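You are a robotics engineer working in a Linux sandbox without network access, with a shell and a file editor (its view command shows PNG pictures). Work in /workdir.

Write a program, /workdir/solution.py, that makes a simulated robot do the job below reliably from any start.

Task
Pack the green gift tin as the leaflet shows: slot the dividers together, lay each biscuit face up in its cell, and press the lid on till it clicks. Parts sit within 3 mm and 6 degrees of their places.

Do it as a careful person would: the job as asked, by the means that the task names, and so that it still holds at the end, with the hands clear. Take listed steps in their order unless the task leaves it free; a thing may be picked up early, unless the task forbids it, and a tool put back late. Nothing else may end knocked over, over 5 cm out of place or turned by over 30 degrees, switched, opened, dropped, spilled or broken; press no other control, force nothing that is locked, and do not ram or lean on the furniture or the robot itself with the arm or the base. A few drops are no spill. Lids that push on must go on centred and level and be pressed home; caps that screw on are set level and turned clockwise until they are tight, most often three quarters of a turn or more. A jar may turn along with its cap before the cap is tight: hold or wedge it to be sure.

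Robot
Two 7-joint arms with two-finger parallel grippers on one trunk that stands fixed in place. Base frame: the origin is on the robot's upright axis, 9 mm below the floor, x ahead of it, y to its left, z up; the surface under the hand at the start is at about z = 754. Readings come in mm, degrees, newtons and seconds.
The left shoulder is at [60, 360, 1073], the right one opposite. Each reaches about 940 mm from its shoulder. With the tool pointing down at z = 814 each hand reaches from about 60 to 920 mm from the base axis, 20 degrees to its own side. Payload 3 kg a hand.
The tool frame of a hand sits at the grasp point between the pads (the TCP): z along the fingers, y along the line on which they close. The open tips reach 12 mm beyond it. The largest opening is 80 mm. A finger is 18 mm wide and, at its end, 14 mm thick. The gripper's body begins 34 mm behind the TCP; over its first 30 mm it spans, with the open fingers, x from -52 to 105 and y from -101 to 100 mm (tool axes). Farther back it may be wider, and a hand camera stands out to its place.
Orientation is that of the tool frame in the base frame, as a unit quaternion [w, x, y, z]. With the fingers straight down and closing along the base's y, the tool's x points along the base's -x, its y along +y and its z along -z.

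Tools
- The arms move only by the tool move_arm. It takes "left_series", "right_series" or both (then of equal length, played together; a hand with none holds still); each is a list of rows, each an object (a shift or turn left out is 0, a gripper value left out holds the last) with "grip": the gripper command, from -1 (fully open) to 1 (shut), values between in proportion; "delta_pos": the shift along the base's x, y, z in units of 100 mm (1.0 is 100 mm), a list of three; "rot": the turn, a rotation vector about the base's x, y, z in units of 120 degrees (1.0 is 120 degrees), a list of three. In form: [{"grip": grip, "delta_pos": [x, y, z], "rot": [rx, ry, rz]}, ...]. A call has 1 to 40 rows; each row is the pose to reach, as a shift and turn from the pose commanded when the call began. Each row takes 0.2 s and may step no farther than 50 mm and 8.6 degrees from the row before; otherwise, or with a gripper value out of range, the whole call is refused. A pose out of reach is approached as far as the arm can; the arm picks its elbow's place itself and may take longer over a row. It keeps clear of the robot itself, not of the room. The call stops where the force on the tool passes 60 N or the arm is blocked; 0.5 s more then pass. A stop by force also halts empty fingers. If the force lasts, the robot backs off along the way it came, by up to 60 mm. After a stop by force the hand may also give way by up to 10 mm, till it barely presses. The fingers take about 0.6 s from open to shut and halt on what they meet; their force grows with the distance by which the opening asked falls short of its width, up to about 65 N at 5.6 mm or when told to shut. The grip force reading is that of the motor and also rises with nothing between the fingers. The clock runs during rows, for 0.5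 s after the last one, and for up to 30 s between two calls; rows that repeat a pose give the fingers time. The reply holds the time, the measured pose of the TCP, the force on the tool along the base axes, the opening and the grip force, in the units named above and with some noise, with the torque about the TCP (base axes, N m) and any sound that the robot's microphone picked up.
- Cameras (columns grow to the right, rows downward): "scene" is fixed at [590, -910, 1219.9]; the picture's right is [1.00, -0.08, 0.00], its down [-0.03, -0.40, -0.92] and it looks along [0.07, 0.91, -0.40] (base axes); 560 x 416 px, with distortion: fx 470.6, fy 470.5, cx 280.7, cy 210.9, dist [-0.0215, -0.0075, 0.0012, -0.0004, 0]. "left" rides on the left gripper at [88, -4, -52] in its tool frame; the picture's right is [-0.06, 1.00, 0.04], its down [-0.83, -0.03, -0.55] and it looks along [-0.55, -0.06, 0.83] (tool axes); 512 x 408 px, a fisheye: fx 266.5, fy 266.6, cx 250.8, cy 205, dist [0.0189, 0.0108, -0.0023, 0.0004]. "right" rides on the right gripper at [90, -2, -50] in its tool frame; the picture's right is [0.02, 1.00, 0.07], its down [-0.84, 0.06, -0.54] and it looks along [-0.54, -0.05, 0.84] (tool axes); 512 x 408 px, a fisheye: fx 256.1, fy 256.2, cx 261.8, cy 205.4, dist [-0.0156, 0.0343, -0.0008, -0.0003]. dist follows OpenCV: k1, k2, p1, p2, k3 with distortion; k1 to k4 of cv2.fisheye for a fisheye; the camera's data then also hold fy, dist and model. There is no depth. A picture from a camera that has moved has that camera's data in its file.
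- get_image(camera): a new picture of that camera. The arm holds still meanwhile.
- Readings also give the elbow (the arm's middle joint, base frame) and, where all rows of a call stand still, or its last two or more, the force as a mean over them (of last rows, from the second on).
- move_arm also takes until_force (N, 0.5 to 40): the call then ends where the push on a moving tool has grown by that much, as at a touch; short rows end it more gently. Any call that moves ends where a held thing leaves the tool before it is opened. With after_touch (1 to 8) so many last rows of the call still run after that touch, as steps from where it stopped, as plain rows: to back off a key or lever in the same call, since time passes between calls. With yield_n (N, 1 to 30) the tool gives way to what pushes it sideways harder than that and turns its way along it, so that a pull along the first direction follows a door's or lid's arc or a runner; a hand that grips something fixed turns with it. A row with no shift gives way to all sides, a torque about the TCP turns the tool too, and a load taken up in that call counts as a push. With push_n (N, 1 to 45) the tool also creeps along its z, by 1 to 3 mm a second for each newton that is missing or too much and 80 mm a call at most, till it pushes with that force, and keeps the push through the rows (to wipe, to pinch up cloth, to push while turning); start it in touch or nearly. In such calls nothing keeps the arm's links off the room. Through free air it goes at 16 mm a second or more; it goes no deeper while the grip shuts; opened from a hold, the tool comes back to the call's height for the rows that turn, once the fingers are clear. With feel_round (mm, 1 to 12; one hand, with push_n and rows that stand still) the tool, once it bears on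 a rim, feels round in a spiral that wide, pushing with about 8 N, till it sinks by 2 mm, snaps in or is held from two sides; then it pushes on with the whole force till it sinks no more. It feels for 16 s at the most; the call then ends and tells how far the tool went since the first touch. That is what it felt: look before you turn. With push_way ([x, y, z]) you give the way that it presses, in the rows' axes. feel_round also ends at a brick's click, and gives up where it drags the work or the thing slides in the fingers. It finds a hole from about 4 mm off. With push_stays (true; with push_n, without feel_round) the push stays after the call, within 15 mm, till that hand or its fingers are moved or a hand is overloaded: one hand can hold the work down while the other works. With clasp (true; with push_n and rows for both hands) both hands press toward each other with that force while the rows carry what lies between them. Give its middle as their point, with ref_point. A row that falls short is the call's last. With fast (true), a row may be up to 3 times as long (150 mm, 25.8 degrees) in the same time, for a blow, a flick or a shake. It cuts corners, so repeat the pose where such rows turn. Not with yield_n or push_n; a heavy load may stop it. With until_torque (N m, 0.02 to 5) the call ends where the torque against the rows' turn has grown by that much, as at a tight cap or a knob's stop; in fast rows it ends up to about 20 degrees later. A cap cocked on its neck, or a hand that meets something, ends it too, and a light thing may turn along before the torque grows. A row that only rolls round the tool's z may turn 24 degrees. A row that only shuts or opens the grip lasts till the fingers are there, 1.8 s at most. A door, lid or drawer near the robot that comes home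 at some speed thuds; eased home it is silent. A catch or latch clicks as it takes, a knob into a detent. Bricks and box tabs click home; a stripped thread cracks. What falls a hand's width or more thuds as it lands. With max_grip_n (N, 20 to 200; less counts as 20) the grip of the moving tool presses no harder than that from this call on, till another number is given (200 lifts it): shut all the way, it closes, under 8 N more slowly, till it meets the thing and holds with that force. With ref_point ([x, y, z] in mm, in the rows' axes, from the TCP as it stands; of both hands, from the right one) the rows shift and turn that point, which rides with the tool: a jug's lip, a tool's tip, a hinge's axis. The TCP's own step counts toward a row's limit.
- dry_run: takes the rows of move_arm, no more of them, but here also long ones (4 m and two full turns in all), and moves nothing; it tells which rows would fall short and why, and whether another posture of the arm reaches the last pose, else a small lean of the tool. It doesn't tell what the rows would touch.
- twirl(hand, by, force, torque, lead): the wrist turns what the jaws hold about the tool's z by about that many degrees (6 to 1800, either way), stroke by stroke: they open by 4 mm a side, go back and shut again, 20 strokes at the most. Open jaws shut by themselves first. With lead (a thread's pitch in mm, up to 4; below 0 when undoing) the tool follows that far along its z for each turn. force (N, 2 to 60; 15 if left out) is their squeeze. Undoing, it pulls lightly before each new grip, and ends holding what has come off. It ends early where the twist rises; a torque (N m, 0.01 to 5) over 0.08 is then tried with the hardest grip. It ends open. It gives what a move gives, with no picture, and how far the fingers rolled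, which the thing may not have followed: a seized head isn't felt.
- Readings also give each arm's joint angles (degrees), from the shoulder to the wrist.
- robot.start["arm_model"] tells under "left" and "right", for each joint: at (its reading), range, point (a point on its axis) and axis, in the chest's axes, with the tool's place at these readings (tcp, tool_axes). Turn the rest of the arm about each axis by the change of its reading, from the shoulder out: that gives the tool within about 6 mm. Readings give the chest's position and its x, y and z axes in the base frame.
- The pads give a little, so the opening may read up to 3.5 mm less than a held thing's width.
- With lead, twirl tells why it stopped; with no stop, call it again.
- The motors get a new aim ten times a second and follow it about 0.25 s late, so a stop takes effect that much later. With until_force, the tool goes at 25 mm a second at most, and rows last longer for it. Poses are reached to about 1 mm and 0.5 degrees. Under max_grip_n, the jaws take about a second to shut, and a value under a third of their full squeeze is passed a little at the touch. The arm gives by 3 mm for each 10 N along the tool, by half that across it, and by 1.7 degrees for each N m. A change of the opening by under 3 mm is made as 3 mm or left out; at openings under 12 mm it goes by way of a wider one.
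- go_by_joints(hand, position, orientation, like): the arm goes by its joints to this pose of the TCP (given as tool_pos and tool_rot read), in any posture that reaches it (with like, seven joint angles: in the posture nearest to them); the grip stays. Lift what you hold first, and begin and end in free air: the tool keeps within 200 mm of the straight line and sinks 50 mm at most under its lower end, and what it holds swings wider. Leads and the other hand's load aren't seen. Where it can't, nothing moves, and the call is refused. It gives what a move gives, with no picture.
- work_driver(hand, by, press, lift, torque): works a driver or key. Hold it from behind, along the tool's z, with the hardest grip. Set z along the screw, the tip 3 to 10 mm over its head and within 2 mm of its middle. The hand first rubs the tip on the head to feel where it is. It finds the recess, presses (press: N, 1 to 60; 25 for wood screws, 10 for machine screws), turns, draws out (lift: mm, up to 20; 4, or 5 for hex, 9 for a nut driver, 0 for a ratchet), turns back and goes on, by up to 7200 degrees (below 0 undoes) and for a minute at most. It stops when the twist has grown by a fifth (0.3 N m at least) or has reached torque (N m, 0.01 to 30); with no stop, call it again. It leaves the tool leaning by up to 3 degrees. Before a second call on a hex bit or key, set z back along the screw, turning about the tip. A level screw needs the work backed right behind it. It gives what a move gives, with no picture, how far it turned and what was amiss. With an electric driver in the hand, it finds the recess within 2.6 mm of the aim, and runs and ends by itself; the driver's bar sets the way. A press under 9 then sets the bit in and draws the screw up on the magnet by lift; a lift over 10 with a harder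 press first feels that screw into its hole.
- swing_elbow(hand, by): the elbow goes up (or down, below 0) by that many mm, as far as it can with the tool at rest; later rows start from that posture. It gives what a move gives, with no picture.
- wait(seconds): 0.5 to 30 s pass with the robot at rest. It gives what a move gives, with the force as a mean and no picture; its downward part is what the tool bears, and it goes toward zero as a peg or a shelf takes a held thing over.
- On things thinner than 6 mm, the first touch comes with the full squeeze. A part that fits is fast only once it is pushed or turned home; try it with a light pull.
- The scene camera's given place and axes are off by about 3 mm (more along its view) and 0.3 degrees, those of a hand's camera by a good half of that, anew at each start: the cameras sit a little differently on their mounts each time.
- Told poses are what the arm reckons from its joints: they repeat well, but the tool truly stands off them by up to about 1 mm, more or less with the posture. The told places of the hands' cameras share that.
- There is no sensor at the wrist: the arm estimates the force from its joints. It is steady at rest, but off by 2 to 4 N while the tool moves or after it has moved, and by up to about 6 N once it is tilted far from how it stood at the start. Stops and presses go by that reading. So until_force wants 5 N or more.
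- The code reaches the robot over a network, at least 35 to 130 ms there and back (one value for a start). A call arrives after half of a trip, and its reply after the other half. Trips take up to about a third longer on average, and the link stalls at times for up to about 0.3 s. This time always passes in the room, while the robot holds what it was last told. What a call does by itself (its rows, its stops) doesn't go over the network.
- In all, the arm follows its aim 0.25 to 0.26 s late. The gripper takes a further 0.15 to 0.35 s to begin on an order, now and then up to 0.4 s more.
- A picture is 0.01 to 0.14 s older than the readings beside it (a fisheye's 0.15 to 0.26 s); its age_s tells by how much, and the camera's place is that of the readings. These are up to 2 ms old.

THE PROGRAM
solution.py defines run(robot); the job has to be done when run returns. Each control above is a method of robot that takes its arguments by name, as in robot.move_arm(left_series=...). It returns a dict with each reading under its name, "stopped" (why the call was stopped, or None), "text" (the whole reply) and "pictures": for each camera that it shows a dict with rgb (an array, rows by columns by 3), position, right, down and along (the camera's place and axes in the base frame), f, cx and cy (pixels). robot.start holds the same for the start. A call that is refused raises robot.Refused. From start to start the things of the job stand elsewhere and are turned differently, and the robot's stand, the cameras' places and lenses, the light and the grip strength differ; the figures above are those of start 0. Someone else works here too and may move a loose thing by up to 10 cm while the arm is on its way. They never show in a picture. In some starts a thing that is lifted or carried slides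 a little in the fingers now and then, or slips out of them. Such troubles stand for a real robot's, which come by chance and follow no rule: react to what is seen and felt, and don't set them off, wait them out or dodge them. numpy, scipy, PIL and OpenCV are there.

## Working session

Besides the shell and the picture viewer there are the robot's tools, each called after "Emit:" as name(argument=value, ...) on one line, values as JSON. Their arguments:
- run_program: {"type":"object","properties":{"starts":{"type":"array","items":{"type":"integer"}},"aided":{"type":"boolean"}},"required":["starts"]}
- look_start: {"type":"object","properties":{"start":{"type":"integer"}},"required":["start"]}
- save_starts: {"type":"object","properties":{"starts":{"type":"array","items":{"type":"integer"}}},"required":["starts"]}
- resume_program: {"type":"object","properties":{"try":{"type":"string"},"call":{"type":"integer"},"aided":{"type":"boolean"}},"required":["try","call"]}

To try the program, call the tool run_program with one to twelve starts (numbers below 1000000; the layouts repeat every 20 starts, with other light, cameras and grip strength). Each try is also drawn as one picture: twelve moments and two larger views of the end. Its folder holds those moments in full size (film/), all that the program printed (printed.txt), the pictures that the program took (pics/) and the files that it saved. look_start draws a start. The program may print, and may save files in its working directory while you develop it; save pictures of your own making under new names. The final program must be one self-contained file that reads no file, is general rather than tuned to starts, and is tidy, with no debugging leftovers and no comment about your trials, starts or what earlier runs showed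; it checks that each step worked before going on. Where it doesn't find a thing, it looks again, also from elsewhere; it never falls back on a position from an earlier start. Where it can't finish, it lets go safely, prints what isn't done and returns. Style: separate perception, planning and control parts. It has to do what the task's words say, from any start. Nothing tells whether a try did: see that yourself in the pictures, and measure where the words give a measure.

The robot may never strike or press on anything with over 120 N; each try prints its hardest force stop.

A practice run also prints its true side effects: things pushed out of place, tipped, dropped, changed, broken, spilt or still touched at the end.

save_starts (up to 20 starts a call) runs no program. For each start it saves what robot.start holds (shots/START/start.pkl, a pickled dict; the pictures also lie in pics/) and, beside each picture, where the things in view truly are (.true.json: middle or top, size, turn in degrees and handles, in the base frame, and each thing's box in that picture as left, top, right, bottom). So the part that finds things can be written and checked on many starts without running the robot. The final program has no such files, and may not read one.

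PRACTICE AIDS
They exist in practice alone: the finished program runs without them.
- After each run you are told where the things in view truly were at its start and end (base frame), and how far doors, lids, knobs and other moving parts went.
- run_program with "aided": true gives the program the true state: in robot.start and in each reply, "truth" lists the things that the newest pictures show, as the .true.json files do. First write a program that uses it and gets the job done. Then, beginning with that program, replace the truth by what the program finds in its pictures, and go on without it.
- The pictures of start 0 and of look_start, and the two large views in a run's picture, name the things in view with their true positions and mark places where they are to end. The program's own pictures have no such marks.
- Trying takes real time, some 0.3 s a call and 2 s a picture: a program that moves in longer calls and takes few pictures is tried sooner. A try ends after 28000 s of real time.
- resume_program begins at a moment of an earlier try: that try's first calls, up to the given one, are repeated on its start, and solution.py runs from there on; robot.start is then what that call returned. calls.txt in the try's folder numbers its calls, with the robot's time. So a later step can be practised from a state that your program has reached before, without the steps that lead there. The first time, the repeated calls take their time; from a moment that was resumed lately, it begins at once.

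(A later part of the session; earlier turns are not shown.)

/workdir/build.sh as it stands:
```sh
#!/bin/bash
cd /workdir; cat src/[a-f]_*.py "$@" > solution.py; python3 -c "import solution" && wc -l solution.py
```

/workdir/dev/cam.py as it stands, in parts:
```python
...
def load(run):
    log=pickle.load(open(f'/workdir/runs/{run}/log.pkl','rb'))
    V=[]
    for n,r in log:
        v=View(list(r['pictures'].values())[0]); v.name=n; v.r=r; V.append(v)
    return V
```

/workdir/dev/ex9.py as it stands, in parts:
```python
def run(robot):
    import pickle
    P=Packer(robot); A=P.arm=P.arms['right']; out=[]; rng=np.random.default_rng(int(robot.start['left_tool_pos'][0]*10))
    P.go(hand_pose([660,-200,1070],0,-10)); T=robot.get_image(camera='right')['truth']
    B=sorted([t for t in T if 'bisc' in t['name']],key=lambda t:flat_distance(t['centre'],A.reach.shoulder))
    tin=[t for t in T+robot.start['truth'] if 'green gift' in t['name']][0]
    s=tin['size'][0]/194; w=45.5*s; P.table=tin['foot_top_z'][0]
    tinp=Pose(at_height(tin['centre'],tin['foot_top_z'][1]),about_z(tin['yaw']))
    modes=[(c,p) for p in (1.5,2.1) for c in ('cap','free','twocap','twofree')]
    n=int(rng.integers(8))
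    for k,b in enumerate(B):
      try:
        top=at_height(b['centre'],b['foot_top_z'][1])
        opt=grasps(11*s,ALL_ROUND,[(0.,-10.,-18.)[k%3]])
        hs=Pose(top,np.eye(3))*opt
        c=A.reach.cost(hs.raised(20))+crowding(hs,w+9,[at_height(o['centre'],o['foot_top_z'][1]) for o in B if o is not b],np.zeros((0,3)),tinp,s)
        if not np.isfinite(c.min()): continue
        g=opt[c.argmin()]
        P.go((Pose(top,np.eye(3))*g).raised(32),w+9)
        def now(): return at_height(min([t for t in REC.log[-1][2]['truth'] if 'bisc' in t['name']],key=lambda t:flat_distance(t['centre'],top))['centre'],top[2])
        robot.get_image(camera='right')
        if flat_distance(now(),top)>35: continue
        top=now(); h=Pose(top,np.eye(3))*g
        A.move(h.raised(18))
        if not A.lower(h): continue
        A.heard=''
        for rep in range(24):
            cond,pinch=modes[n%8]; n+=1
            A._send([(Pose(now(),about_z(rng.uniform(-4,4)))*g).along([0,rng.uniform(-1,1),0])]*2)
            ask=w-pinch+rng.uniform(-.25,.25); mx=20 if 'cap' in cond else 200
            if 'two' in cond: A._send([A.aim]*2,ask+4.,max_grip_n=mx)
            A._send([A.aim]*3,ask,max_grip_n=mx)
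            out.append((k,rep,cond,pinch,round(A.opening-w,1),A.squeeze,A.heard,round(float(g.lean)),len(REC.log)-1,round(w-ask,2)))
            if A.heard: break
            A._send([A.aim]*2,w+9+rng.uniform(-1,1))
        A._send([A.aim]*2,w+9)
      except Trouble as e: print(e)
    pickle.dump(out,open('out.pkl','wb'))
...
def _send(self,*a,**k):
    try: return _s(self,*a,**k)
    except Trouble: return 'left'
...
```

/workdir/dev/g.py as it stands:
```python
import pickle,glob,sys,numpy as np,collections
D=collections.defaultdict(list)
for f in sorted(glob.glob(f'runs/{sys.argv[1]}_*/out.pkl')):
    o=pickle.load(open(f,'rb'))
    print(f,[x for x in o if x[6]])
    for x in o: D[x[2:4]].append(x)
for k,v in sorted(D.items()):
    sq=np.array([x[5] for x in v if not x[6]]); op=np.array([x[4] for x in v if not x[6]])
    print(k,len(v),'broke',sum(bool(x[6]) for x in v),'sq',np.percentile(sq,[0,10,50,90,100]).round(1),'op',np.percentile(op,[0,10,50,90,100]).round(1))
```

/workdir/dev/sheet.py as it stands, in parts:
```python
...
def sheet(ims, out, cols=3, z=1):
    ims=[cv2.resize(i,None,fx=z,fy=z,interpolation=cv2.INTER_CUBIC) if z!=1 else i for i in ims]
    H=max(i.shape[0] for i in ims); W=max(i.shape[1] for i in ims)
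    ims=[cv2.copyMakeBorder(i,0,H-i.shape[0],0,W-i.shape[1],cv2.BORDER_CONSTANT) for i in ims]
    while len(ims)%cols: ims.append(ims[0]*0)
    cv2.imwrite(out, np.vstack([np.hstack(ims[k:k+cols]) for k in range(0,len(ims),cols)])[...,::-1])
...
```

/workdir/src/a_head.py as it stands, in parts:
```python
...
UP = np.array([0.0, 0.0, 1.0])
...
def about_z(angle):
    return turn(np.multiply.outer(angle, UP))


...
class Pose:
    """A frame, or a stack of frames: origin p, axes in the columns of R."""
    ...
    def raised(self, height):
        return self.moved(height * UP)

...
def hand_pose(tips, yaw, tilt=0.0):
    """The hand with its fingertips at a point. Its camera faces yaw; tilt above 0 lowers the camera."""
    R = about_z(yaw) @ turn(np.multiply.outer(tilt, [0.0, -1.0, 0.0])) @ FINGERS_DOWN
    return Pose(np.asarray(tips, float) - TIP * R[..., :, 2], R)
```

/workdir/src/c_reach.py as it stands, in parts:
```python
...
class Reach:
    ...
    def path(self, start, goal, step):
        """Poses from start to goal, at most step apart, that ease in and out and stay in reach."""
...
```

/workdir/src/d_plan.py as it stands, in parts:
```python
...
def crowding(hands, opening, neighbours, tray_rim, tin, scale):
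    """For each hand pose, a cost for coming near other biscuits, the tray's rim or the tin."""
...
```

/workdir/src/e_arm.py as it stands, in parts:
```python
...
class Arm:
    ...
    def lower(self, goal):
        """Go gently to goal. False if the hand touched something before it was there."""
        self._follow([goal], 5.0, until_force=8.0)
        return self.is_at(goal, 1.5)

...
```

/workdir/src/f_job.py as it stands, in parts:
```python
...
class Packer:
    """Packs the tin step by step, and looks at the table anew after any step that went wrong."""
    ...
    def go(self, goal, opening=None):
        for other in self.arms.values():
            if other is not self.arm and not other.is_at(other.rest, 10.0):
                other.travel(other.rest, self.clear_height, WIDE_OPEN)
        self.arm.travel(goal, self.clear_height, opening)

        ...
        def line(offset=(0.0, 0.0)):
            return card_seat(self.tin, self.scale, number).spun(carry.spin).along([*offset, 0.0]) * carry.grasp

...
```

Emit:
run_program(starts=[212,200,112,109,116], aided=true)

```text
start 212: the program ran to its end; ended at 232 s after 175 calls; force stops 0; side effects: linzer chocolate broken; linzer chocolate broken; linzer chocolate broken; linzer chocolate broken; linzer apricot broken; linzer apricot broken; picture: runs/021_start212/film.png
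truly, at the start (base frame, mm): green gift tin middle [698.0, 232.0, 756.0], turned -101.0 degrees; card divider middle [441.0, 521.0, 757.0], turned 88.0 degrees; card divider middle [472.0, 519.0, 757.0], turned 88.0 degrees; card divider middle [504.0, 518.0, 757.0], turned 88.0 degrees; card divider middle [535.0, 517.0, 757.0], turned 88.0 degrees; chocolate sandwich biscuit middle [594.0, -53.0, 748.0], turned -111.0 degrees; chocolate sandwich biscuit middle [564.0, -153.0, 748.0], turned 99.0 degrees; chocolate sandwich biscuit middle [668.0, -226.0, 748.0], turned 59.0 degrees; chocolate sandwich biscuit middle [762.0, -121.0, 748.0], turned -16.0 degrees; apricot sandwich biscuit middle [597.0, -198.0, 748.0], turned 151.0 degrees; apricot sandwich biscuit middle [740.0, -38.0, 748.0], turned 77.0 degrees; apricot sandwich biscuit middle [679.0, -152.0, 748.0], turned 173.0 degrees; apricot sandwich biscuit middle [744.0, -209.0, 748.0], turned -156.0 degrees; raspberry sandwich biscuit middle [653.0, -61.0, 748.0], turned 80.0 degrees; gift tin lid middle [660.0, 513.0, 767.0], turned 88.0 degrees; small baking tray middle [669.0, -128.0, 743.0], turned -89.0 degrees
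truly, at the end (base frame, mm): green gift tin middle [698.0, 232.0, 756.0], turned -101.0 degrees; card divider middle [441.0, 521.0, 757.0], turned 88.0 degrees; card divider middle [472.0, 519.0, 757.0], turned 88.0 degrees; card divider middle [504.0, 518.0, 757.0], turned 88.0 degrees; card divider middle [535.0, 517.0, 757.0], turned 88.0 degrees; chocolate sandwich biscuit middle [-10154.0, 14213.0, -60001.0], turned -112.0 degrees; chocolate sandwich biscuit middle [-10273.0, 15206.0, -60001.0], turned 99.0 degrees; chocolate sandwich biscuit middle [668.0, -225.0, 748.0], turned 59.0 degrees; chocolate sandwich biscuit middle [762.0, -116.0, 748.0], turned -15.0 degrees; apricot sandwich biscuit middle [-10630.0, 18185.0, -60001.0], turned 151.0 degrees; apricot sandwich biscuit middle [741.0, -37.0, 748.0], turned 78.0 degrees; apricot sandwich biscuit middle [679.0, -150.0, 748.0], turned 173.0 degrees; apricot sandwich biscuit middle [744.0, -206.0, 748.0], turned -157.0 degrees; raspberry sandwich biscuit middle [689.0, -33.0, 748.0], turned 78.0 degrees; gift tin lid middle [660.0, 513.0, 767.0], turned 88.0 degrees; small baking tray middle [670.0, -127.0, 743.0], turned -89.0 degrees

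start 200: the program ran to its end; ended at 753 s after 576 calls; force stops 0; side effects: linzer chocolate broken; linzer apricot broken; picture: runs/021_start200/film.png
truly, at the start (base frame, mm): green gift tin middle [783.0, 23.0, 774.0], turned -88.0 degrees; card divider middle [614.0, 252.0, 775.0], turned 103.0 degrees; card divider middle [646.0, 259.0, 775.0], turned 103.0 degrees; card divider middle [679.0, 267.0, 775.0], turned 103.0 degrees; card divider middle [711.0, 274.0, 775.0], turned 103.0 degrees; chocolate sandwich biscuit middle [641.0, -197.0, 766.0], turned 61.0 degrees; chocolate sandwich biscuit middle [638.0, -264.0, 766.0], turned -69.0 degrees; chocolate sandwich biscuit middle [714.0, -372.0, 766.0], turned 116.0 degrees; chocolate sandwich biscuit middle [813.0, -310.0, 766.0], turned 54.0 degrees; apricot sandwich biscuit middle [634.0, -359.0, 766.0], turned 69.0 degrees; apricot sandwich biscuit middle [723.0, -189.0, 766.0], turned 69.0 degrees; apricot sandwich biscuit middle [701.0, -294.0, 766.0], turned -163.0 degrees; apricot sandwich biscuit middle [826.0, -386.0, 766.0], turned -161.0 degrees; raspberry sandwich biscuit middle [816.0, -182.0, 766.0], turned -39.0 degrees; gift tin lid middle [844.0, 407.0, 783.0], turned 151.0 degrees; divider board middle [768.0, 288.0, 761.0], turned -77.0 degrees
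truly, at the end (base frame, mm): green gift tin middle [783.0, 23.0, 774.0], turned -88.0 degrees; card divider middle [614.0, 252.0, 775.0], turned 103.0 degrees; card divider middle [646.0, 259.0, 775.0], turned 103.0 degrees; card divider middle [679.0, 267.0, 775.0], turned 103.0 degrees; card divider middle [711.0, 274.0, 775.0], turned 103.0 degrees; chocolate sandwich biscuit middle [-8375.0, 15163.0, -59983.0], turned 62.0 degrees; chocolate sandwich biscuit middle [602.0, -322.0, 766.0], turned -70.0 degrees; chocolate sandwich biscuit middle [714.0, -382.0, 766.0], turned 118.0 degrees; chocolate sandwich biscuit middle [814.0, -320.0, 766.0], turned 57.0 degrees; apricot sandwich biscuit middle [634.0, -370.0, 766.0], turned 70.0 degrees; apricot sandwich biscuit middle [-8397.0, 20163.0, -59983.0], turned 68.0 degrees; apricot sandwich biscuit middle [703.0, -302.0, 766.0], turned -161.0 degrees; apricot sandwich biscuit middle [820.0, -383.0, 766.0], turned -162.0 degrees; raspberry sandwich biscuit middle [802.0, -183.0, 766.0], turned -42.0 degrees; gift tin lid middle [844.0, 407.0, 783.0], turned 151.0 degrees; small baking tray middle [724.0, -285.0, 760.0], turned -90.0 degrees

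start 112: the program ran to its end; ended at 249 s after 192 calls; force stops 2, the hardest at 142 N; side effects: linzer chocolate broken; linzer chocolate broken; linzer chocolate broken; linzer chocolate broken; linzer apricot broken; linzer apricot broken; picture: runs/021_start112/film.png
truly, at the start (base frame, mm): green gift tin middle [698.0, 232.0, 756.0], turned -101.0 degrees; card divider middle [441.0, 521.0, 757.0], turned 88.0 degrees; card divider middle [472.0, 519.0, 757.0], turned 88.0 degrees; card divider middle [504.0, 518.0, 757.0], turned 88.0 degrees; card divider middle [535.0, 517.0, 757.0], turned 88.0 degrees; chocolate sandwich biscuit middle [594.0, -53.0, 748.0], turned -111.0 degrees; chocolate sandwich biscuit middle [564.0, -153.0, 748.0], turned 99.0 degrees; chocolate sandwich biscuit middle [668.0, -226.0, 748.0], turned 59.0 degrees; chocolate sandwich biscuit middle [762.0, -121.0, 748.0], turned -16.0 degrees; apricot sandwich biscuit middle [597.0, -198.0, 748.0], turned 151.0 degrees; apricot sandwich biscuit middle [740.0, -38.0, 748.0], turned 77.0 degrees; apricot sandwich biscuit middle [679.0, -152.0, 748.0], turned 173.0 degrees; apricot sandwich biscuit middle [744.0, -209.0, 748.0], turned -156.0 degrees; raspberry sandwich biscuit middle [653.0, -61.0, 748.0], turned 80.0 degrees; gift tin lid middle [660.0, 513.0, 767.0], turned 88.0 degrees; small baking tray middle [669.0, -128.0, 743.0], turned -89.0 degrees
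truly, at the end (base frame, mm): green gift tin middle [698.0, 232.0, 756.0], turned -101.0 degrees; card divider middle [441.0, 521.0, 757.0], turned 88.0 degrees; card divider middle [472.0, 519.0, 757.0], turned 88.0 degrees; card divider middle [504.0, 518.0, 757.0], turned 88.0 degrees; card divider middle [535.0, 517.0, 757.0], turned 88.0 degrees; chocolate sandwich biscuit middle [-10154.0, 14213.0, -60001.0], turned -112.0 degrees; chocolate sandwich biscuit middle [-10273.0, 15206.0, -60001.0], turned 99.0 degrees; chocolate sandwich biscuit middle [669.0, -226.0, 748.0], turned 59.0 degrees; chocolate sandwich biscuit middle [763.0, -120.0, 748.0], turned -16.0 degrees; apricot sandwich biscuit middle [-10630.0, 18185.0, -60001.0], turned 151.0 degrees; apricot sandwich biscuit middle [744.0, -36.0, 748.0], turned 77.0 degrees; apricot sandwich biscuit middle [679.0, -146.0, 748.0], turned 173.0 degrees; apricot sandwich biscuit middle [744.0, -209.0, 748.0], turned -156.0 degrees; raspberry sandwich biscuit middle [654.0, -61.0, 748.0], turned 80.0 degrees; gift tin lid middle [660.0, 513.0, 767.0], turned 88.0 degrees; small baking tray middle [671.0, -128.0, 743.0], turned -89.0 degrees

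start 109: the program ran to its end; ended at 317 s after 232 calls; force stops 0; side effects: linzer chocolate broken; linzer chocolate broken; linzer chocolate broken; linzer chocolate broken; linzer apricot broken; linzer apricot broken; picture: runs/021_start109/film.png
truly, at the start (base frame, mm): green gift tin middle [718.0, 81.0, 773.0], turned 120.0 degrees; card divider middle [452.0, 329.0, 774.0], turned -80.0 degrees; card divider middle [482.0, 334.0, 774.0], turned 100.0 degrees; card divider middle [513.0, 339.0, 774.0], turned 100.0 degrees; card divider middle [543.0, 344.0, 774.0], turned 100.0 degrees; chocolate sandwich biscuit middle [679.0, -233.0, 766.0], turned 41.0 degrees; chocolate sandwich biscuit middle [653.0, -173.0, 766.0], turned 152.0 degrees; chocolate sandwich biscuit middle [751.0, -316.0, 766.0], turned -68.0 degrees; chocolate sandwich biscuit middle [735.0, -228.0, 766.0], turned -70.0 degrees; apricot sandwich biscuit middle [551.0, -228.0, 765.0], turned 25.0 degrees; apricot sandwich biscuit middle [562.0, -342.0, 765.0], turned -43.0 degrees; apricot sandwich biscuit middle [764.0, -149.0, 765.0], turned -4.0 degrees; apricot sandwich biscuit middle [564.0, -168.0, 765.0], turned 36.0 degrees; raspberry sandwich biscuit middle [640.0, -316.0, 765.0], turned -117.0 degrees; gift tin lid middle [660.0, 359.0, 784.0], turned -172.0 degrees; small baking tray middle [662.0, -240.0, 760.0], turned -96.0 degrees
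truly, at the end (base frame, mm): green gift tin middle [718.0, 81.0, 773.0], turned 120.0 degrees; card divider middle [452.0, 329.0, 774.0], turned -80.0 degrees; card divider middle [482.0, 334.0, 774.0], turned 100.0 degrees; card divider middle [513.0, 339.0, 774.0], turned 100.0 degrees; card divider middle [543.0, 344.0, 774.0], turned 100.0 degrees; chocolate sandwich biscuit middle [681.0, -226.0, 766.0], turned 42.0 degrees; chocolate sandwich biscuit middle [654.0, -166.0, 766.0], turned 153.0 degrees; chocolate sandwich biscuit middle [752.0, -316.0, 766.0], turned -68.0 degrees; chocolate sandwich biscuit middle [735.0, -227.0, 766.0], turned -69.0 degrees; apricot sandwich biscuit middle [-9611.0, 18649.0, -59984.0], turned 25.0 degrees; apricot sandwich biscuit middle [562.0, -343.0, 765.0], turned -42.0 degrees; apricot sandwich biscuit middle [765.0, -148.0, 765.0], turned -4.0 degrees; apricot sandwich biscuit middle [-9801.0, 21643.0, -59984.0], turned 36.0 degrees; raspberry sandwich biscuit middle [-9864.0, 22641.0, -59984.0], turned -116.0 degrees; gift tin lid middle [660.0, 359.0, 784.0], turned -172.0 degrees; small baking tray middle [663.0, -240.0, 760.0], turned -96.0 degrees

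start 116: the program ran to its end; ended at 697 s after 531 calls; force stops 0; side effects: linzer chocolate broken; linzer raspberry broken; picture: runs/021_start116/film.png
truly, at the start (base frame, mm): green gift tin middle [622.0, 94.0, 756.0], turned 143.0 degrees; card divider middle [535.0, 459.0, 757.0], turned 74.0 degrees; card divider middle [564.0, 450.0, 757.0], turned 74.0 degrees; card divider middle [594.0, 441.0, 757.0], turned 74.0 degrees; card divider middle [624.0, 433.0, 757.0], turned 74.0 degrees; chocolate sandwich biscuit middle [703.0, -285.0, 749.0], turned -112.0 degrees; chocolate sandwich biscuit middle [538.0, -313.0, 749.0], turned 87.0 degrees; chocolate sandwich biscuit middle [610.0, -136.0, 749.0], turned -138.0 degrees; chocolate sandwich biscuit middle [701.0, -198.0, 749.0], turned 19.0 degrees; apricot sandwich biscuit middle [529.0, -233.0, 749.0], turned 133.0 degrees; apricot sandwich biscuit middle [613.0, -306.0, 749.0], turned 50.0 degrees; apricot sandwich biscuit middle [619.0, -211.0, 749.0], turned 143.0 degrees; apricot sandwich biscuit middle [728.0, -147.0, 749.0], turned 132.0 degrees; raspberry sandwich biscuit middle [547.0, -139.0, 749.0], turned -169.0 degrees; gift tin lid middle [843.0, 398.0, 765.0], turned 51.0 degrees; small baking tray middle [631.0, -212.0, 744.0], turned -87.0 degrees
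truly, at the end (base frame, mm): green gift tin middle [622.0, 94.0, 756.0], turned 143.0 degrees; card divider middle [535.0, 459.0, 757.0], turned 74.0 degrees; card divider middle [564.0, 450.0, 757.0], turned 74.0 degrees; card divider middle [594.0, 441.0, 757.0], turned 74.0 degrees; card divider middle [624.0, 433.0, 757.0], turned 74.0 degrees; chocolate sandwich biscuit middle [704.0, -294.0, 749.0], turned -114.0 degrees; chocolate sandwich biscuit middle [538.0, -313.0, 749.0], turned 87.0 degrees; chocolate sandwich biscuit middle [610.0, -138.0, 749.0], turned -139.0 degrees; chocolate sandwich biscuit middle [-6758.0, 19007.0, -60000.0], turned 21.0 degrees; apricot sandwich biscuit middle [526.0, -223.0, 749.0], turned 136.0 degrees; apricot sandwich biscuit middle [646.0, -267.0, 749.0], turned 51.0 degrees; apricot sandwich biscuit middle [619.0, -211.0, 749.0], turned 143.0 degrees; apricot sandwich biscuit middle [727.0, -145.0, 749.0], turned 133.0 degrees; raspberry sandwich biscuit middle [-6316.0, 23987.0, -60000.0], turned -167.0 degrees; gift tin lid middle [843.0, 398.0, 765.0], turned 51.0 degrees; small baking tray middle [631.0, -212.0, 744.0], turned -87.0 degrees
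```

```bash
cd /workdir && python3 dev/g.py 021
```

```text
runs/021_start109/out.pkl [(1, 6, 'twocap', 1.5, -1.2, 0.0, 'crash', 10, 35, 1.26), (2, 0, 'twofree', 1.5, -3.2, 4.5, 'crash', 18, 44, 1.61), (3, 4, 'cap', 1.5, -1.6, 0.1, 'crash', 0, 66, 1.27), (4, 18, 'twofree', 1.5, -0.1, 13.5, 'crash', 10, 138, 1.4), (5, 14, 'twocap', 1.5, -0.5, 12.3, 'crash', 18, 195, 1.35), (6, 0, 'twofree', 1.5, -0.5, 13.6, 'crash', 0, 204, 1.62), (7, 1, 'free', 2.1, -0.5, 18.9, 'crash', 10, 215, 2.28), (8, 2, 'cap', 1.5, -0.5, 8.5, 'crash', 18, 231, 1.63)]
runs/021_start112/out.pkl [(0, 0, 'twofree', 1.5, -1.8, 0.0, 'crash', 0, 10, 1.67), (1, 7, 'twofree', 1.5, -1.2, 0.0, 'crash', 10, 44, 1.34), (2, 3, 'twofree', 2.1, -1.8, 0.0, 'crash', 18, 63, 1.86), (3, 1, 'free', 1.5, -0.3, 13.6, 'crash', 0, 74, 1.5), (4, 7, 'free', 1.5, -0.3, 13.6, 'crash', 10, 107, 1.37), (5, 5, 'twofree', 2.1, -0.9, 18.1, 'crash', 18, 134, 2.23), (6, 2, 'twocap', 1.5, -0.3, 8.4, 'crash', 0, 149, 1.33), (7, 0, 'twofree', 1.5, -1.5, 61.9, 'crash', 10, 158, 1.38), (8, 7, 'twofree', 1.5, -0.6, 14.0, 'crash', 18, 191, 1.75)]
runs/021_start116/out.pkl [(2, 17, 'free', 1.5, -10.9, 0.1, 'crash', 18, 163, 1.28), (7, 23, 'free', 1.5, -1.3, 0.1, 'crash', 10, 440, 1.27)]
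runs/021_start200/out.pkl [(2, 1, 'cap', 1.5, -10.8, 0.1, 'crash', 18, 106, 1.36), (5, 3, 'cap', 2.1, -4.0, 0.1, 'crash', 18, 305, 2.29)]
runs/021_start212/out.pkl [(0, 0, 'twofree', 1.5, -1.6, 0.5, 'crash', 0, 10, 1.45), (1, 4, 'cap', 1.5, -2.3, 0.0, 'crash', 10, 32, 1.54), (2, 3, 'cap', 2.1, -1.6, 0.0, 'crash', 18, 51, 1.87), (3, 3, 'cap', 1.5, -0.2, 12.6, 'crash', 0, 70, 1.58), (4, 7, 'cap', 1.5, -0.2, 7.8, 'crash', 10, 103, 1.44), (6, 4, 'free', 2.1, -0.6, 8.4, 'crash', 0, 128, 1.98), (7, 8, 'twocap', 2.1, -0.4, 12.8, 'crash', 10, 165, 1.87), (8, 0, 'twofree', 2.1, -0.6, 7.5, 'crash', 18, 174, 1.88)]
('cap', 1.5) 53 broke 6 sq [ 5.5  6.7 10.7 16.  17. ] op [-0.6 -0.5 -0.5 -0.1 -0.1]
('cap', 2.1) 53 broke 2 sq [ 9.1  9.7 14.6 17.8 18.9] op [-0.9 -0.6 -0.5 -0.3 -0.1]
('free', 1.5) 52 broke 4 sq [ 5.1  6.4 10.6 14.3 17.6] op [-0.6 -0.5 -0.4 -0.1 -0.1]
('free', 2.1) 52 broke 2 sq [ 9.5 13.2 14.4 18.6 19.1] op [-0.9 -0.6 -0.5 -0.3 -0.2]
('twocap', 1.5) 51 broke 3 sq [ 0.   6.4 11.5 14.9 16.6] op [-0.6 -0.5 -0.3 -0.1  0.5]
('twocap', 2.1) 52 broke 1 sq [ 9.6 13.2 14.4 17.8 18.9] op [-0.9 -0.8 -0.5 -0.2 -0.1]
('twofree', 1.5) 53 broke 8 sq [ 5.6  6.6 10.8 14.1 17.3] op [-0.8 -0.6 -0.5 -0.1  0.1]
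('twofree', 2.1) 53 broke 3 sq [10.6 13.  14.3 18.2 18.9] op [-0.9 -0.8 -0.5 -0.2 -0.1]
```

```bash
cd /workdir && grep -h "force" runs/021_start112/notes.txt | cut -c1-200; cat > dev/ex10.py <<'EOF'

def run(robot):
    import pickle
    P=Packer(robot); A=P.arm=P.arms['left']; out=[]; rng=np.random.default_rng(0)
    P.go(hand_pose([660,400,1070],0,-10)); T=robot.get_image(camera='left')['truth']
    lid=[t for t in T if 'lid' in t['name']][0]; s=lid['size'][0]/201; w=22.9*s
    def send(ask,n,**kw):
        return robot.move_arm(left_series=[{'grip':float(1-ask/40)}]*n,**kw)
    for where in ('air','knob'):
        if where=='knob':
            h=hand_pose(np.array(lid['handles'][0])-7*UP,0); P.go(h.raised(30),w+20); A.lower(h); send(w-3,3)
        for k in range(120 if where=='air' else 300):
            o=w+9+rng.uniform(-1,1); pinch=rng.uniform(-.7,3.8); mx=(20,200)[k%2]
            a=send(o,2); r=send(w-pinch,3,max_grip_n=mx)
            out.append((where=='knob',mx,o-w,a['left_grip_width']-w,pinch,r['left_grip_width']-w,r['left_grasp_force'],r['time_s']-a['time_s']))
    send(w+9,2)
    pickle.dump(out,open('out.pkl','wb'))
EOF
./build.sh dev/ex10.py; python3 -c "import matplotlib; print(matplotlib.__version__)"
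```

```text
[10] !! _send stopped in row 2 (right hand): the force on the tool passed its limit at 88 N (the readings are from after the stop); the commanded pose is now the measured one crash []
[63] !! _send stopped in row 2 (right hand): the force on the tool passed its limit at 142 N (the readings are from after the stop); the commanded pose is now the measured one crash []
1319 solution.pyTraceback (most recent call last):
  File "<string>", line 1, in <module>
    import matplotlib; print(matplotlib.__version__)
    ^^^^^^^^^^^^^^^^^
ModuleNotFoundError: No module named 'matplotlib'
```

Emit:
run_program(starts=[212,6], aided=true)

```text
start 212: the program ran to its end; ended at 1308 s after 847 calls; force stops 0; side effects: none; picture: runs/022_start212/film.png
truly, at the start (base frame, mm): green gift tin middle [698.0, 232.0, 756.0], turned -101.0 degrees; card divider middle [441.0, 521.0, 757.0], turned 88.0 degrees; card divider middle [472.0, 519.0, 757.0], turned 88.0 degrees; card divider middle [504.0, 518.0, 757.0], turned 88.0 degrees; card divider middle [535.0, 517.0, 757.0], turned 88.0 degrees; chocolate sandwich biscuit middle [594.0, -53.0, 748.0], turned -111.0 degrees; chocolate sandwich biscuit middle [564.0, -153.0, 748.0], turned 99.0 degrees; chocolate sandwich biscuit middle [668.0, -226.0, 748.0], turned 59.0 degrees; chocolate sandwich biscuit middle [762.0, -121.0, 748.0], turned -16.0 degrees; apricot sandwich biscuit middle [597.0, -198.0, 748.0], turned 151.0 degrees; apricot sandwich biscuit middle [740.0, -38.0, 748.0], turned 77.0 degrees; apricot sandwich biscuit middle [679.0, -152.0, 748.0], turned 173.0 degrees; apricot sandwich biscuit middle [744.0, -209.0, 748.0], turned -156.0 degrees; raspberry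 sandwich biscuit middle [653.0, -61.0, 748.0], turned 80.0 degrees; gift tin lid middle [660.0, 513.0, 767.0], turned 88.0 degrees; small baking tray middle [669.0, -128.0, 743.0], turned -89.0 degrees
truly, at the end (base frame, mm): green gift tin middle [698.0, 232.0, 756.0], turned -101.0 degrees; card divider middle [441.0, 521.0, 757.0], turned 88.0 degrees; card divider middle [472.0, 519.0, 757.0], turned 88.0 degrees; card divider middle [504.0, 518.0, 757.0], turned 88.0 degrees; card divider middle [535.0, 517.0, 757.0], turned 88.0 degrees; chocolate sandwich biscuit middle [594.0, -53.0, 748.0], turned -111.0 degrees; chocolate sandwich biscuit middle [564.0, -153.0, 748.0], turned 99.0 degrees; chocolate sandwich biscuit middle [668.0, -226.0, 748.0], turned 59.0 degrees; chocolate sandwich biscuit middle [762.0, -121.0, 748.0], turned -16.0 degrees; apricot sandwich biscuit middle [597.0, -198.0, 748.0], turned 151.0 degrees; apricot sandwich biscuit middle [740.0, -38.0, 748.0], turned 77.0 degrees; apricot sandwich biscuit middle [679.0, -152.0, 748.0], turned 173.0 degrees; apricot sandwich biscuit middle [744.0, -209.0, 748.0], turned -156.0 degrees; raspberry sandwich biscuit middle [653.0, -61.0, 748.0], turned 80.0 degrees; gift tin lid middle [660.0, 513.0, 767.0], turned 88.0 degrees; divider board middle [591.0, 515.0, 743.0], turned -92.0 degrees

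start 6: the program ran to its end; ended at 1298 s after 847 calls; force stops 0; side effects: none; picture: runs/022_start6/film.png
truly, at the start (base frame, mm): green gift tin middle [662.0, -14.0, 759.0], turned 14.0 degrees; card divider middle [476.0, 244.0, 760.0], turned 93.0 degrees; card divider middle [509.0, 245.0, 760.0], turned 93.0 degrees; card divider middle [542.0, 247.0, 760.0], turned 93.0 degrees; card divider middle [575.0, 248.0, 760.0], turned 93.0 degrees; chocolate sandwich biscuit middle [524.0, -263.0, 751.0], turned 107.0 degrees; chocolate sandwich biscuit middle [556.0, -316.0, 751.0], turned -83.0 degrees; chocolate sandwich biscuit middle [619.0, -431.0, 751.0], turned 141.0 degrees; chocolate sandwich biscuit middle [738.0, -328.0, 751.0], turned 166.0 degrees; apricot sandwich biscuit middle [736.0, -253.0, 751.0], turned 106.0 degrees; apricot sandwich biscuit middle [631.0, -243.0, 751.0], turned -48.0 degrees; apricot sandwich biscuit middle [627.0, -355.0, 751.0], turned 57.0 degrees; apricot sandwich biscuit middle [697.0, -422.0, 751.0], turned 116.0 degrees; raspberry sandwich biscuit middle [546.0, -417.0, 751.0], turned 86.0 degrees; gift tin lid middle [707.0, 254.0, 771.0], turned 93.0 degrees; divider board middle [634.0, 251.0, 746.0], turned -87.0 degrees
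truly, at the end (base frame, mm): green gift tin middle [662.0, -14.0, 759.0], turned 14.0 degrees; card divider middle [476.0, 244.0, 760.0], turned 93.0 degrees; card divider middle [509.0, 245.0, 760.0], turned 93.0 degrees; card divider middle [542.0, 247.0, 760.0], turned 93.0 degrees; card divider middle [575.0, 248.0, 760.0], turned 93.0 degrees; chocolate sandwich biscuit middle [524.0, -263.0, 751.0], turned 107.0 degrees; chocolate sandwich biscuit middle [556.0, -316.0, 751.0], turned -83.0 degrees; chocolate sandwich biscuit middle [619.0, -431.0, 751.0], turned 141.0 degrees; chocolate sandwich biscuit middle [738.0, -328.0, 751.0], turned 166.0 degrees; apricot sandwich biscuit middle [736.0, -253.0, 751.0], turned 106.0 degrees; apricot sandwich biscuit middle [631.0, -243.0, 751.0], turned -48.0 degrees; apricot sandwich biscuit middle [627.0, -355.0, 751.0], turned 57.0 degrees; apricot sandwich biscuit middle [697.0, -422.0, 751.0], turned 116.0 degrees; raspberry sandwich biscuit middle [546.0, -417.0, 751.0], turned 86.0 degrees; gift tin lid middle [698.0, 260.0, 771.0], turned 94.0 degrees; divider board middle [634.0, 251.0, 746.0], turned -87.0 degrees
```

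```bash
cd /workdir && cat > dev/plot.py <<'EOF'
import numpy as np,cv2
def plot(series,xl,yl,title,W=620,H=330):
    im=np.full((H,W,3),255,np.uint8)
    X=lambda x:int(35+(x-xl[0])/(xl[1]-xl[0])*(W-45)); Y=lambda y:int(H-20-(y-yl[0])/(yl[1]-yl[0])*(H-35))
    for x in np.arange(xl[0],xl[1]+1e-6,xl[2]): cv2.line(im,(X(x),Y(yl[0])),(X(x),Y(yl[1])),(225,225,225)); cv2.putText(im,'%g'%round(x,2),(X(x)-8,H-5),0,.38,(0,0,0))
    for y in np.arange(yl[0],yl[1]+1e-6,yl[2]): cv2.line(im,(X(xl[0]),Y(y)),(X(xl[1]),Y(y)),(225,225,225)); cv2.putText(im,'%g'%round(y,2),(2,Y(y)+4),0,.38,(0,0,0))
    for x,y,c in series:
        for a,b in zip(x,y): cv2.circle(im,(X(a),Y(b)),2,c,-1)
    cv2.putText(im,title,(45,12),0,.45,(0,0,0)); return im
EOF
python3 - <<'EOF'
import pickle,sys; sys.path.insert(0,'dev')
from plot import *; from sheet import sheet
cols=[]
for r in ('212','6'):
    o=np.array(pickle.load(open(f'runs/022_start{r}/out.pkl','rb')),float)
    G=[(o[(o[:,0]==k)&(o[:,1]==m)],c) for k,m,c in ((0,20,(150,150,150)),(0,200,(0,0,0)),(1,20,(255,0,0)),(1,200,(0,0,255)))]
    cols.append([plot([(g[:,4],g[:,6],c) for g,c in G],(-1,4,.5),(0,70,10),r+' force'),plot([(g[:,4],g[:,5],c) for g,c in G],(-1,4,.5),(-4.5,1.5,.5),'opening'),plot([(g[:,4],g[:,7],c) for g,c in G],(-1,4,.5),(1,3,.25),'time')])
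sheet([c[k] for k in range(3) for c in cols],'view/p.png',2)
EOF
```

```text
(no output)
```

View /workdir/view/p.png

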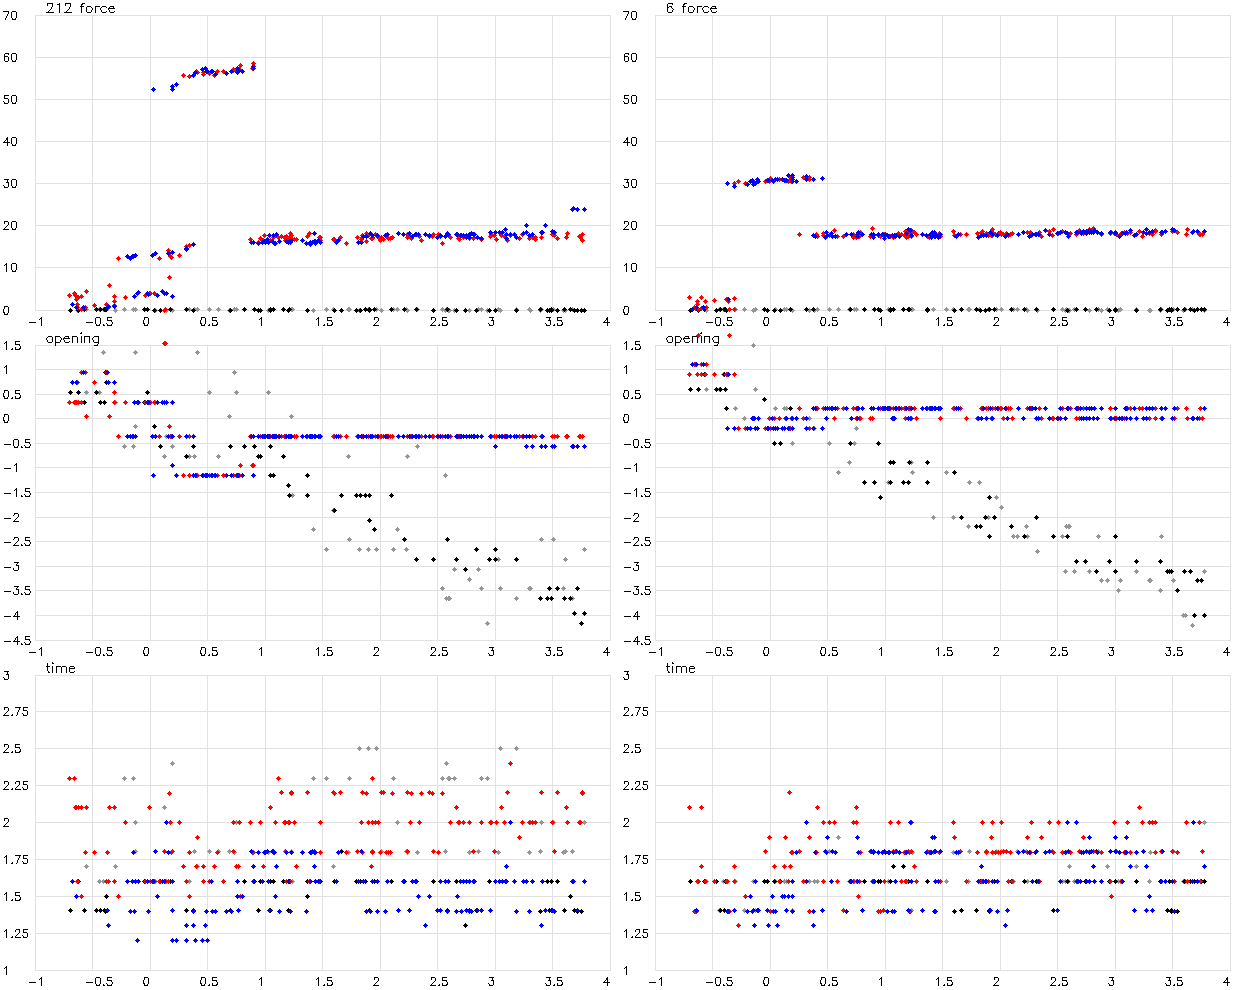

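```bash
cd /workdir && python3 - <<'EOF'
import pickle,sys,glob; sys.path.insert(0,'dev')
from plot import *; from sheet import sheet
cols=[]
for r in ('212','6'):
    o=np.array(pickle.load(open(f'runs/022_start{r}/out.pkl','rb')),float)
    G=[(o[(o[:,0]==k)&(o[:,1]==m)],c) for k,m,c in ((0,20,(255,0,0)),(0,200,(0,0,255)))]
    cols.append([plot([(g[:,4]+g[:,2],g[:,5]+g[:,4],c) for g,c in G],(7,14,.5),(-2,2,.5),r+' err vs asked travel'),plot([(g[:,7],g[:,5]+g[:,4],c) for g,c in G],(1,3,.25),(-2,2,.5),'err vs time')])
ims=[c[k] for k in range(2) for c in cols]
for f in sorted(glob.glob('runs/021_*/out.pkl'))[:4:1]+['runs/021_start212/out.pkl']:
    if '116' in f: continue
    o=pickle.load(open(f,'rb')); 
    ims.append(plot([([x[9] for x in o if x[2]==m],[-2 if x[6] else x[5] for x in o if x[2]==m],c) for m,c in (('cap',(255,0,0)),('free',(0,0,255)),('twocap',(255,160,0)),('twofree',(0,180,180)))],(1,2.5,.25),(-4,24,4),f))
sheet(ims,'view/p.png',2)
EOF
```

```text
(no output)
```

View /workdir/view/p.png

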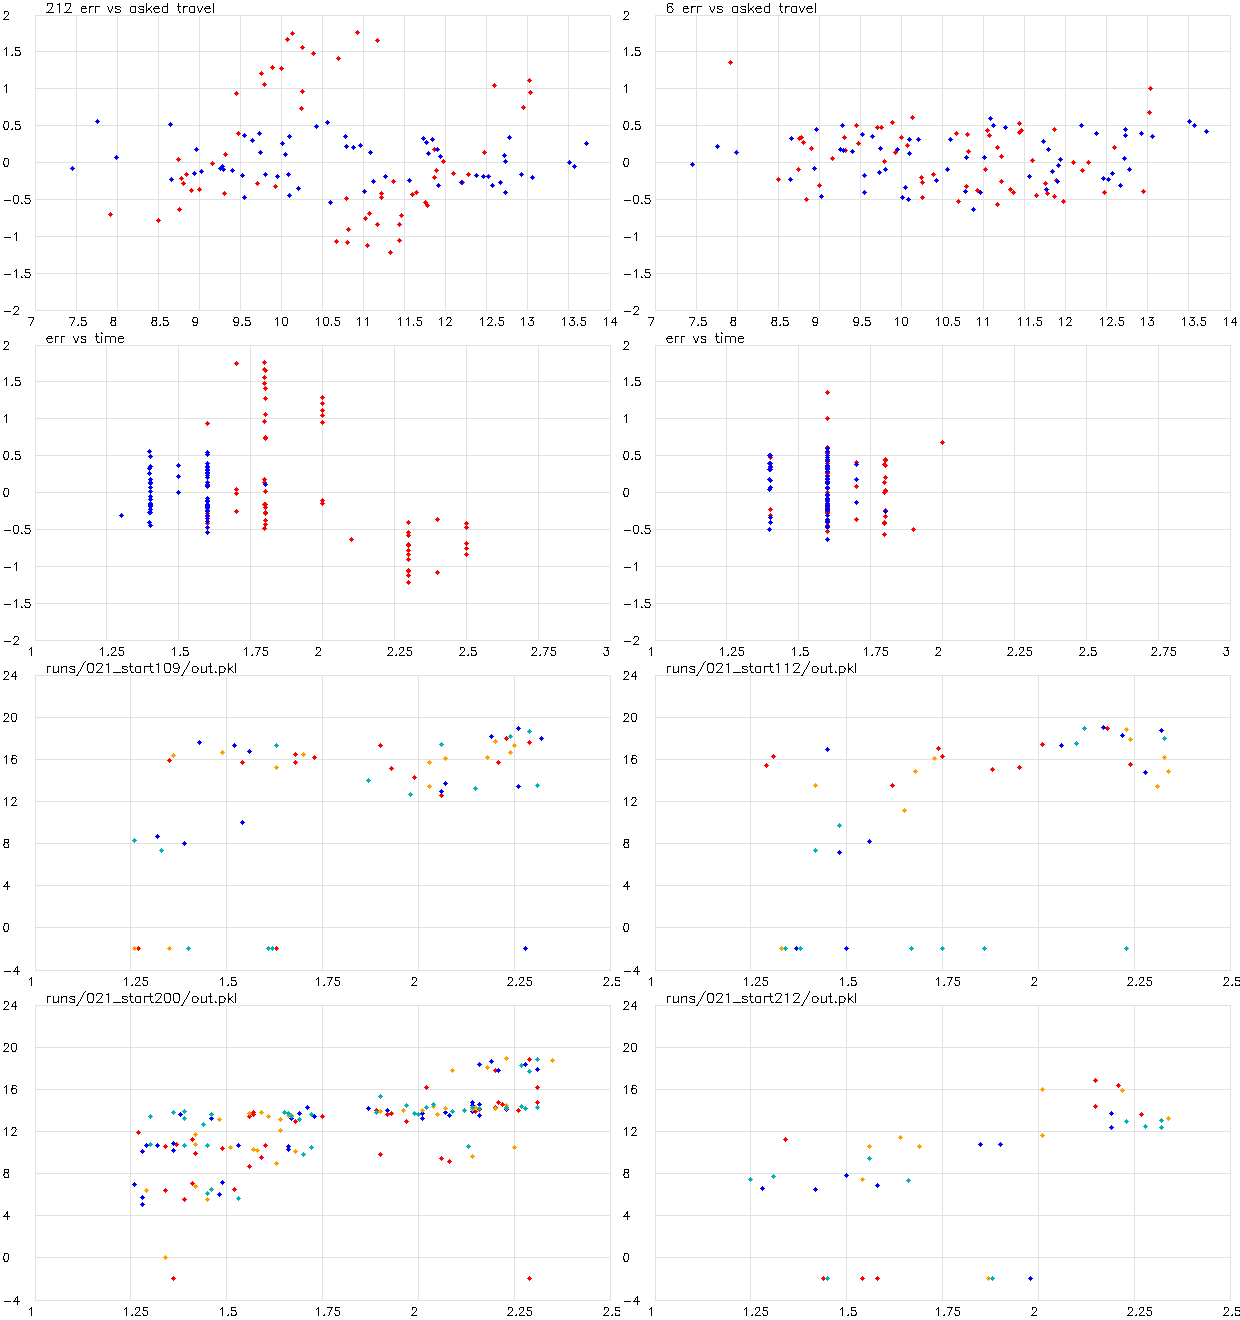

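```bash
cd /workdir && python3 - <<'EOF'
s=open('dev/ex9.py').read()
s=s.replace("modes=[(c,p) for p in (1.5,2.1) for c in ('cap','free','twocap','twofree')]","modes=[('free',2.3),('cap',2.5),('cap',3.7),('cap',45)]*2")
a=s.index("            A._send([(Pose(now()"); b=s.index("            out.append")
s=s[:a]+'''            so=rng.uniform(2.5,10)
            A._send([(Pose(now(),about_z(rng.uniform(-4,4)))*g)]*2,w+so,max_grip_n=200); so2=A.opening-w
            ask=max(0,w-pinch+rng.uniform(-1,1)*(.3 if cond=='free' else .55)) if pinch<9 else 0.; mx=20 if 'cap' in cond else 200
            A._send([A.aim]*3,ask,max_grip_n=mx)
'''+s[b:]
s=s.replace("round(w-ask,2)))","round(w-ask,2),round(so,2),round(so2,1)))").replace("            A._send([A.aim]*2,w+9+rng.uniform(-1,1))\n","            A._send([A.aim]*2,w+14,max_grip_n=200)\n").replace("crowding(hs,w+9","crowding(hs,w+14")
open('dev/ex11.py','w').write(s)
EOF
./build.sh dev/ex11.py dev/rec.py
cat > dev/g2.py <<'EOF'
import pickle,sys,glob; sys.path.insert(0,'dev')
from plot import *; from sheet import sheet
ims=[]
for f in sorted(glob.glob(f'runs/{sys.argv[1]}_*/out.pkl')):
    o=pickle.load(open(f,'rb')); k=np.median([x[5]/(x[4]+x[9]) for x in o if x[2]=='free' and not x[6] and x[5]>1] or [0])
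    S=[]
    for m,b,c in (('free',0,(150,150,255)),('cap',0,(170,170,170)),('free',1,(0,0,255)),('cap',1,(255,0,0))):
        q=[x for x in o if x[2]==m and bool(x[6])==b]
        for d in ([(0,0)] if not b else [(.04,0),(-.04,0),(0,.03),(0,-.03)]): S.append(([x[11]+d[0] for x in q],[min(x[9],4.7)+d[1] for x in q],c))
    ims.append(plot(S,(1,11,1),(1.5,5,.5),f[5:17]+' k %.1f n %d'%(k,len(o)),450,260))
sheet(ims,'view/p.png',3)
EOF
```

```text
1419 solution.py
```

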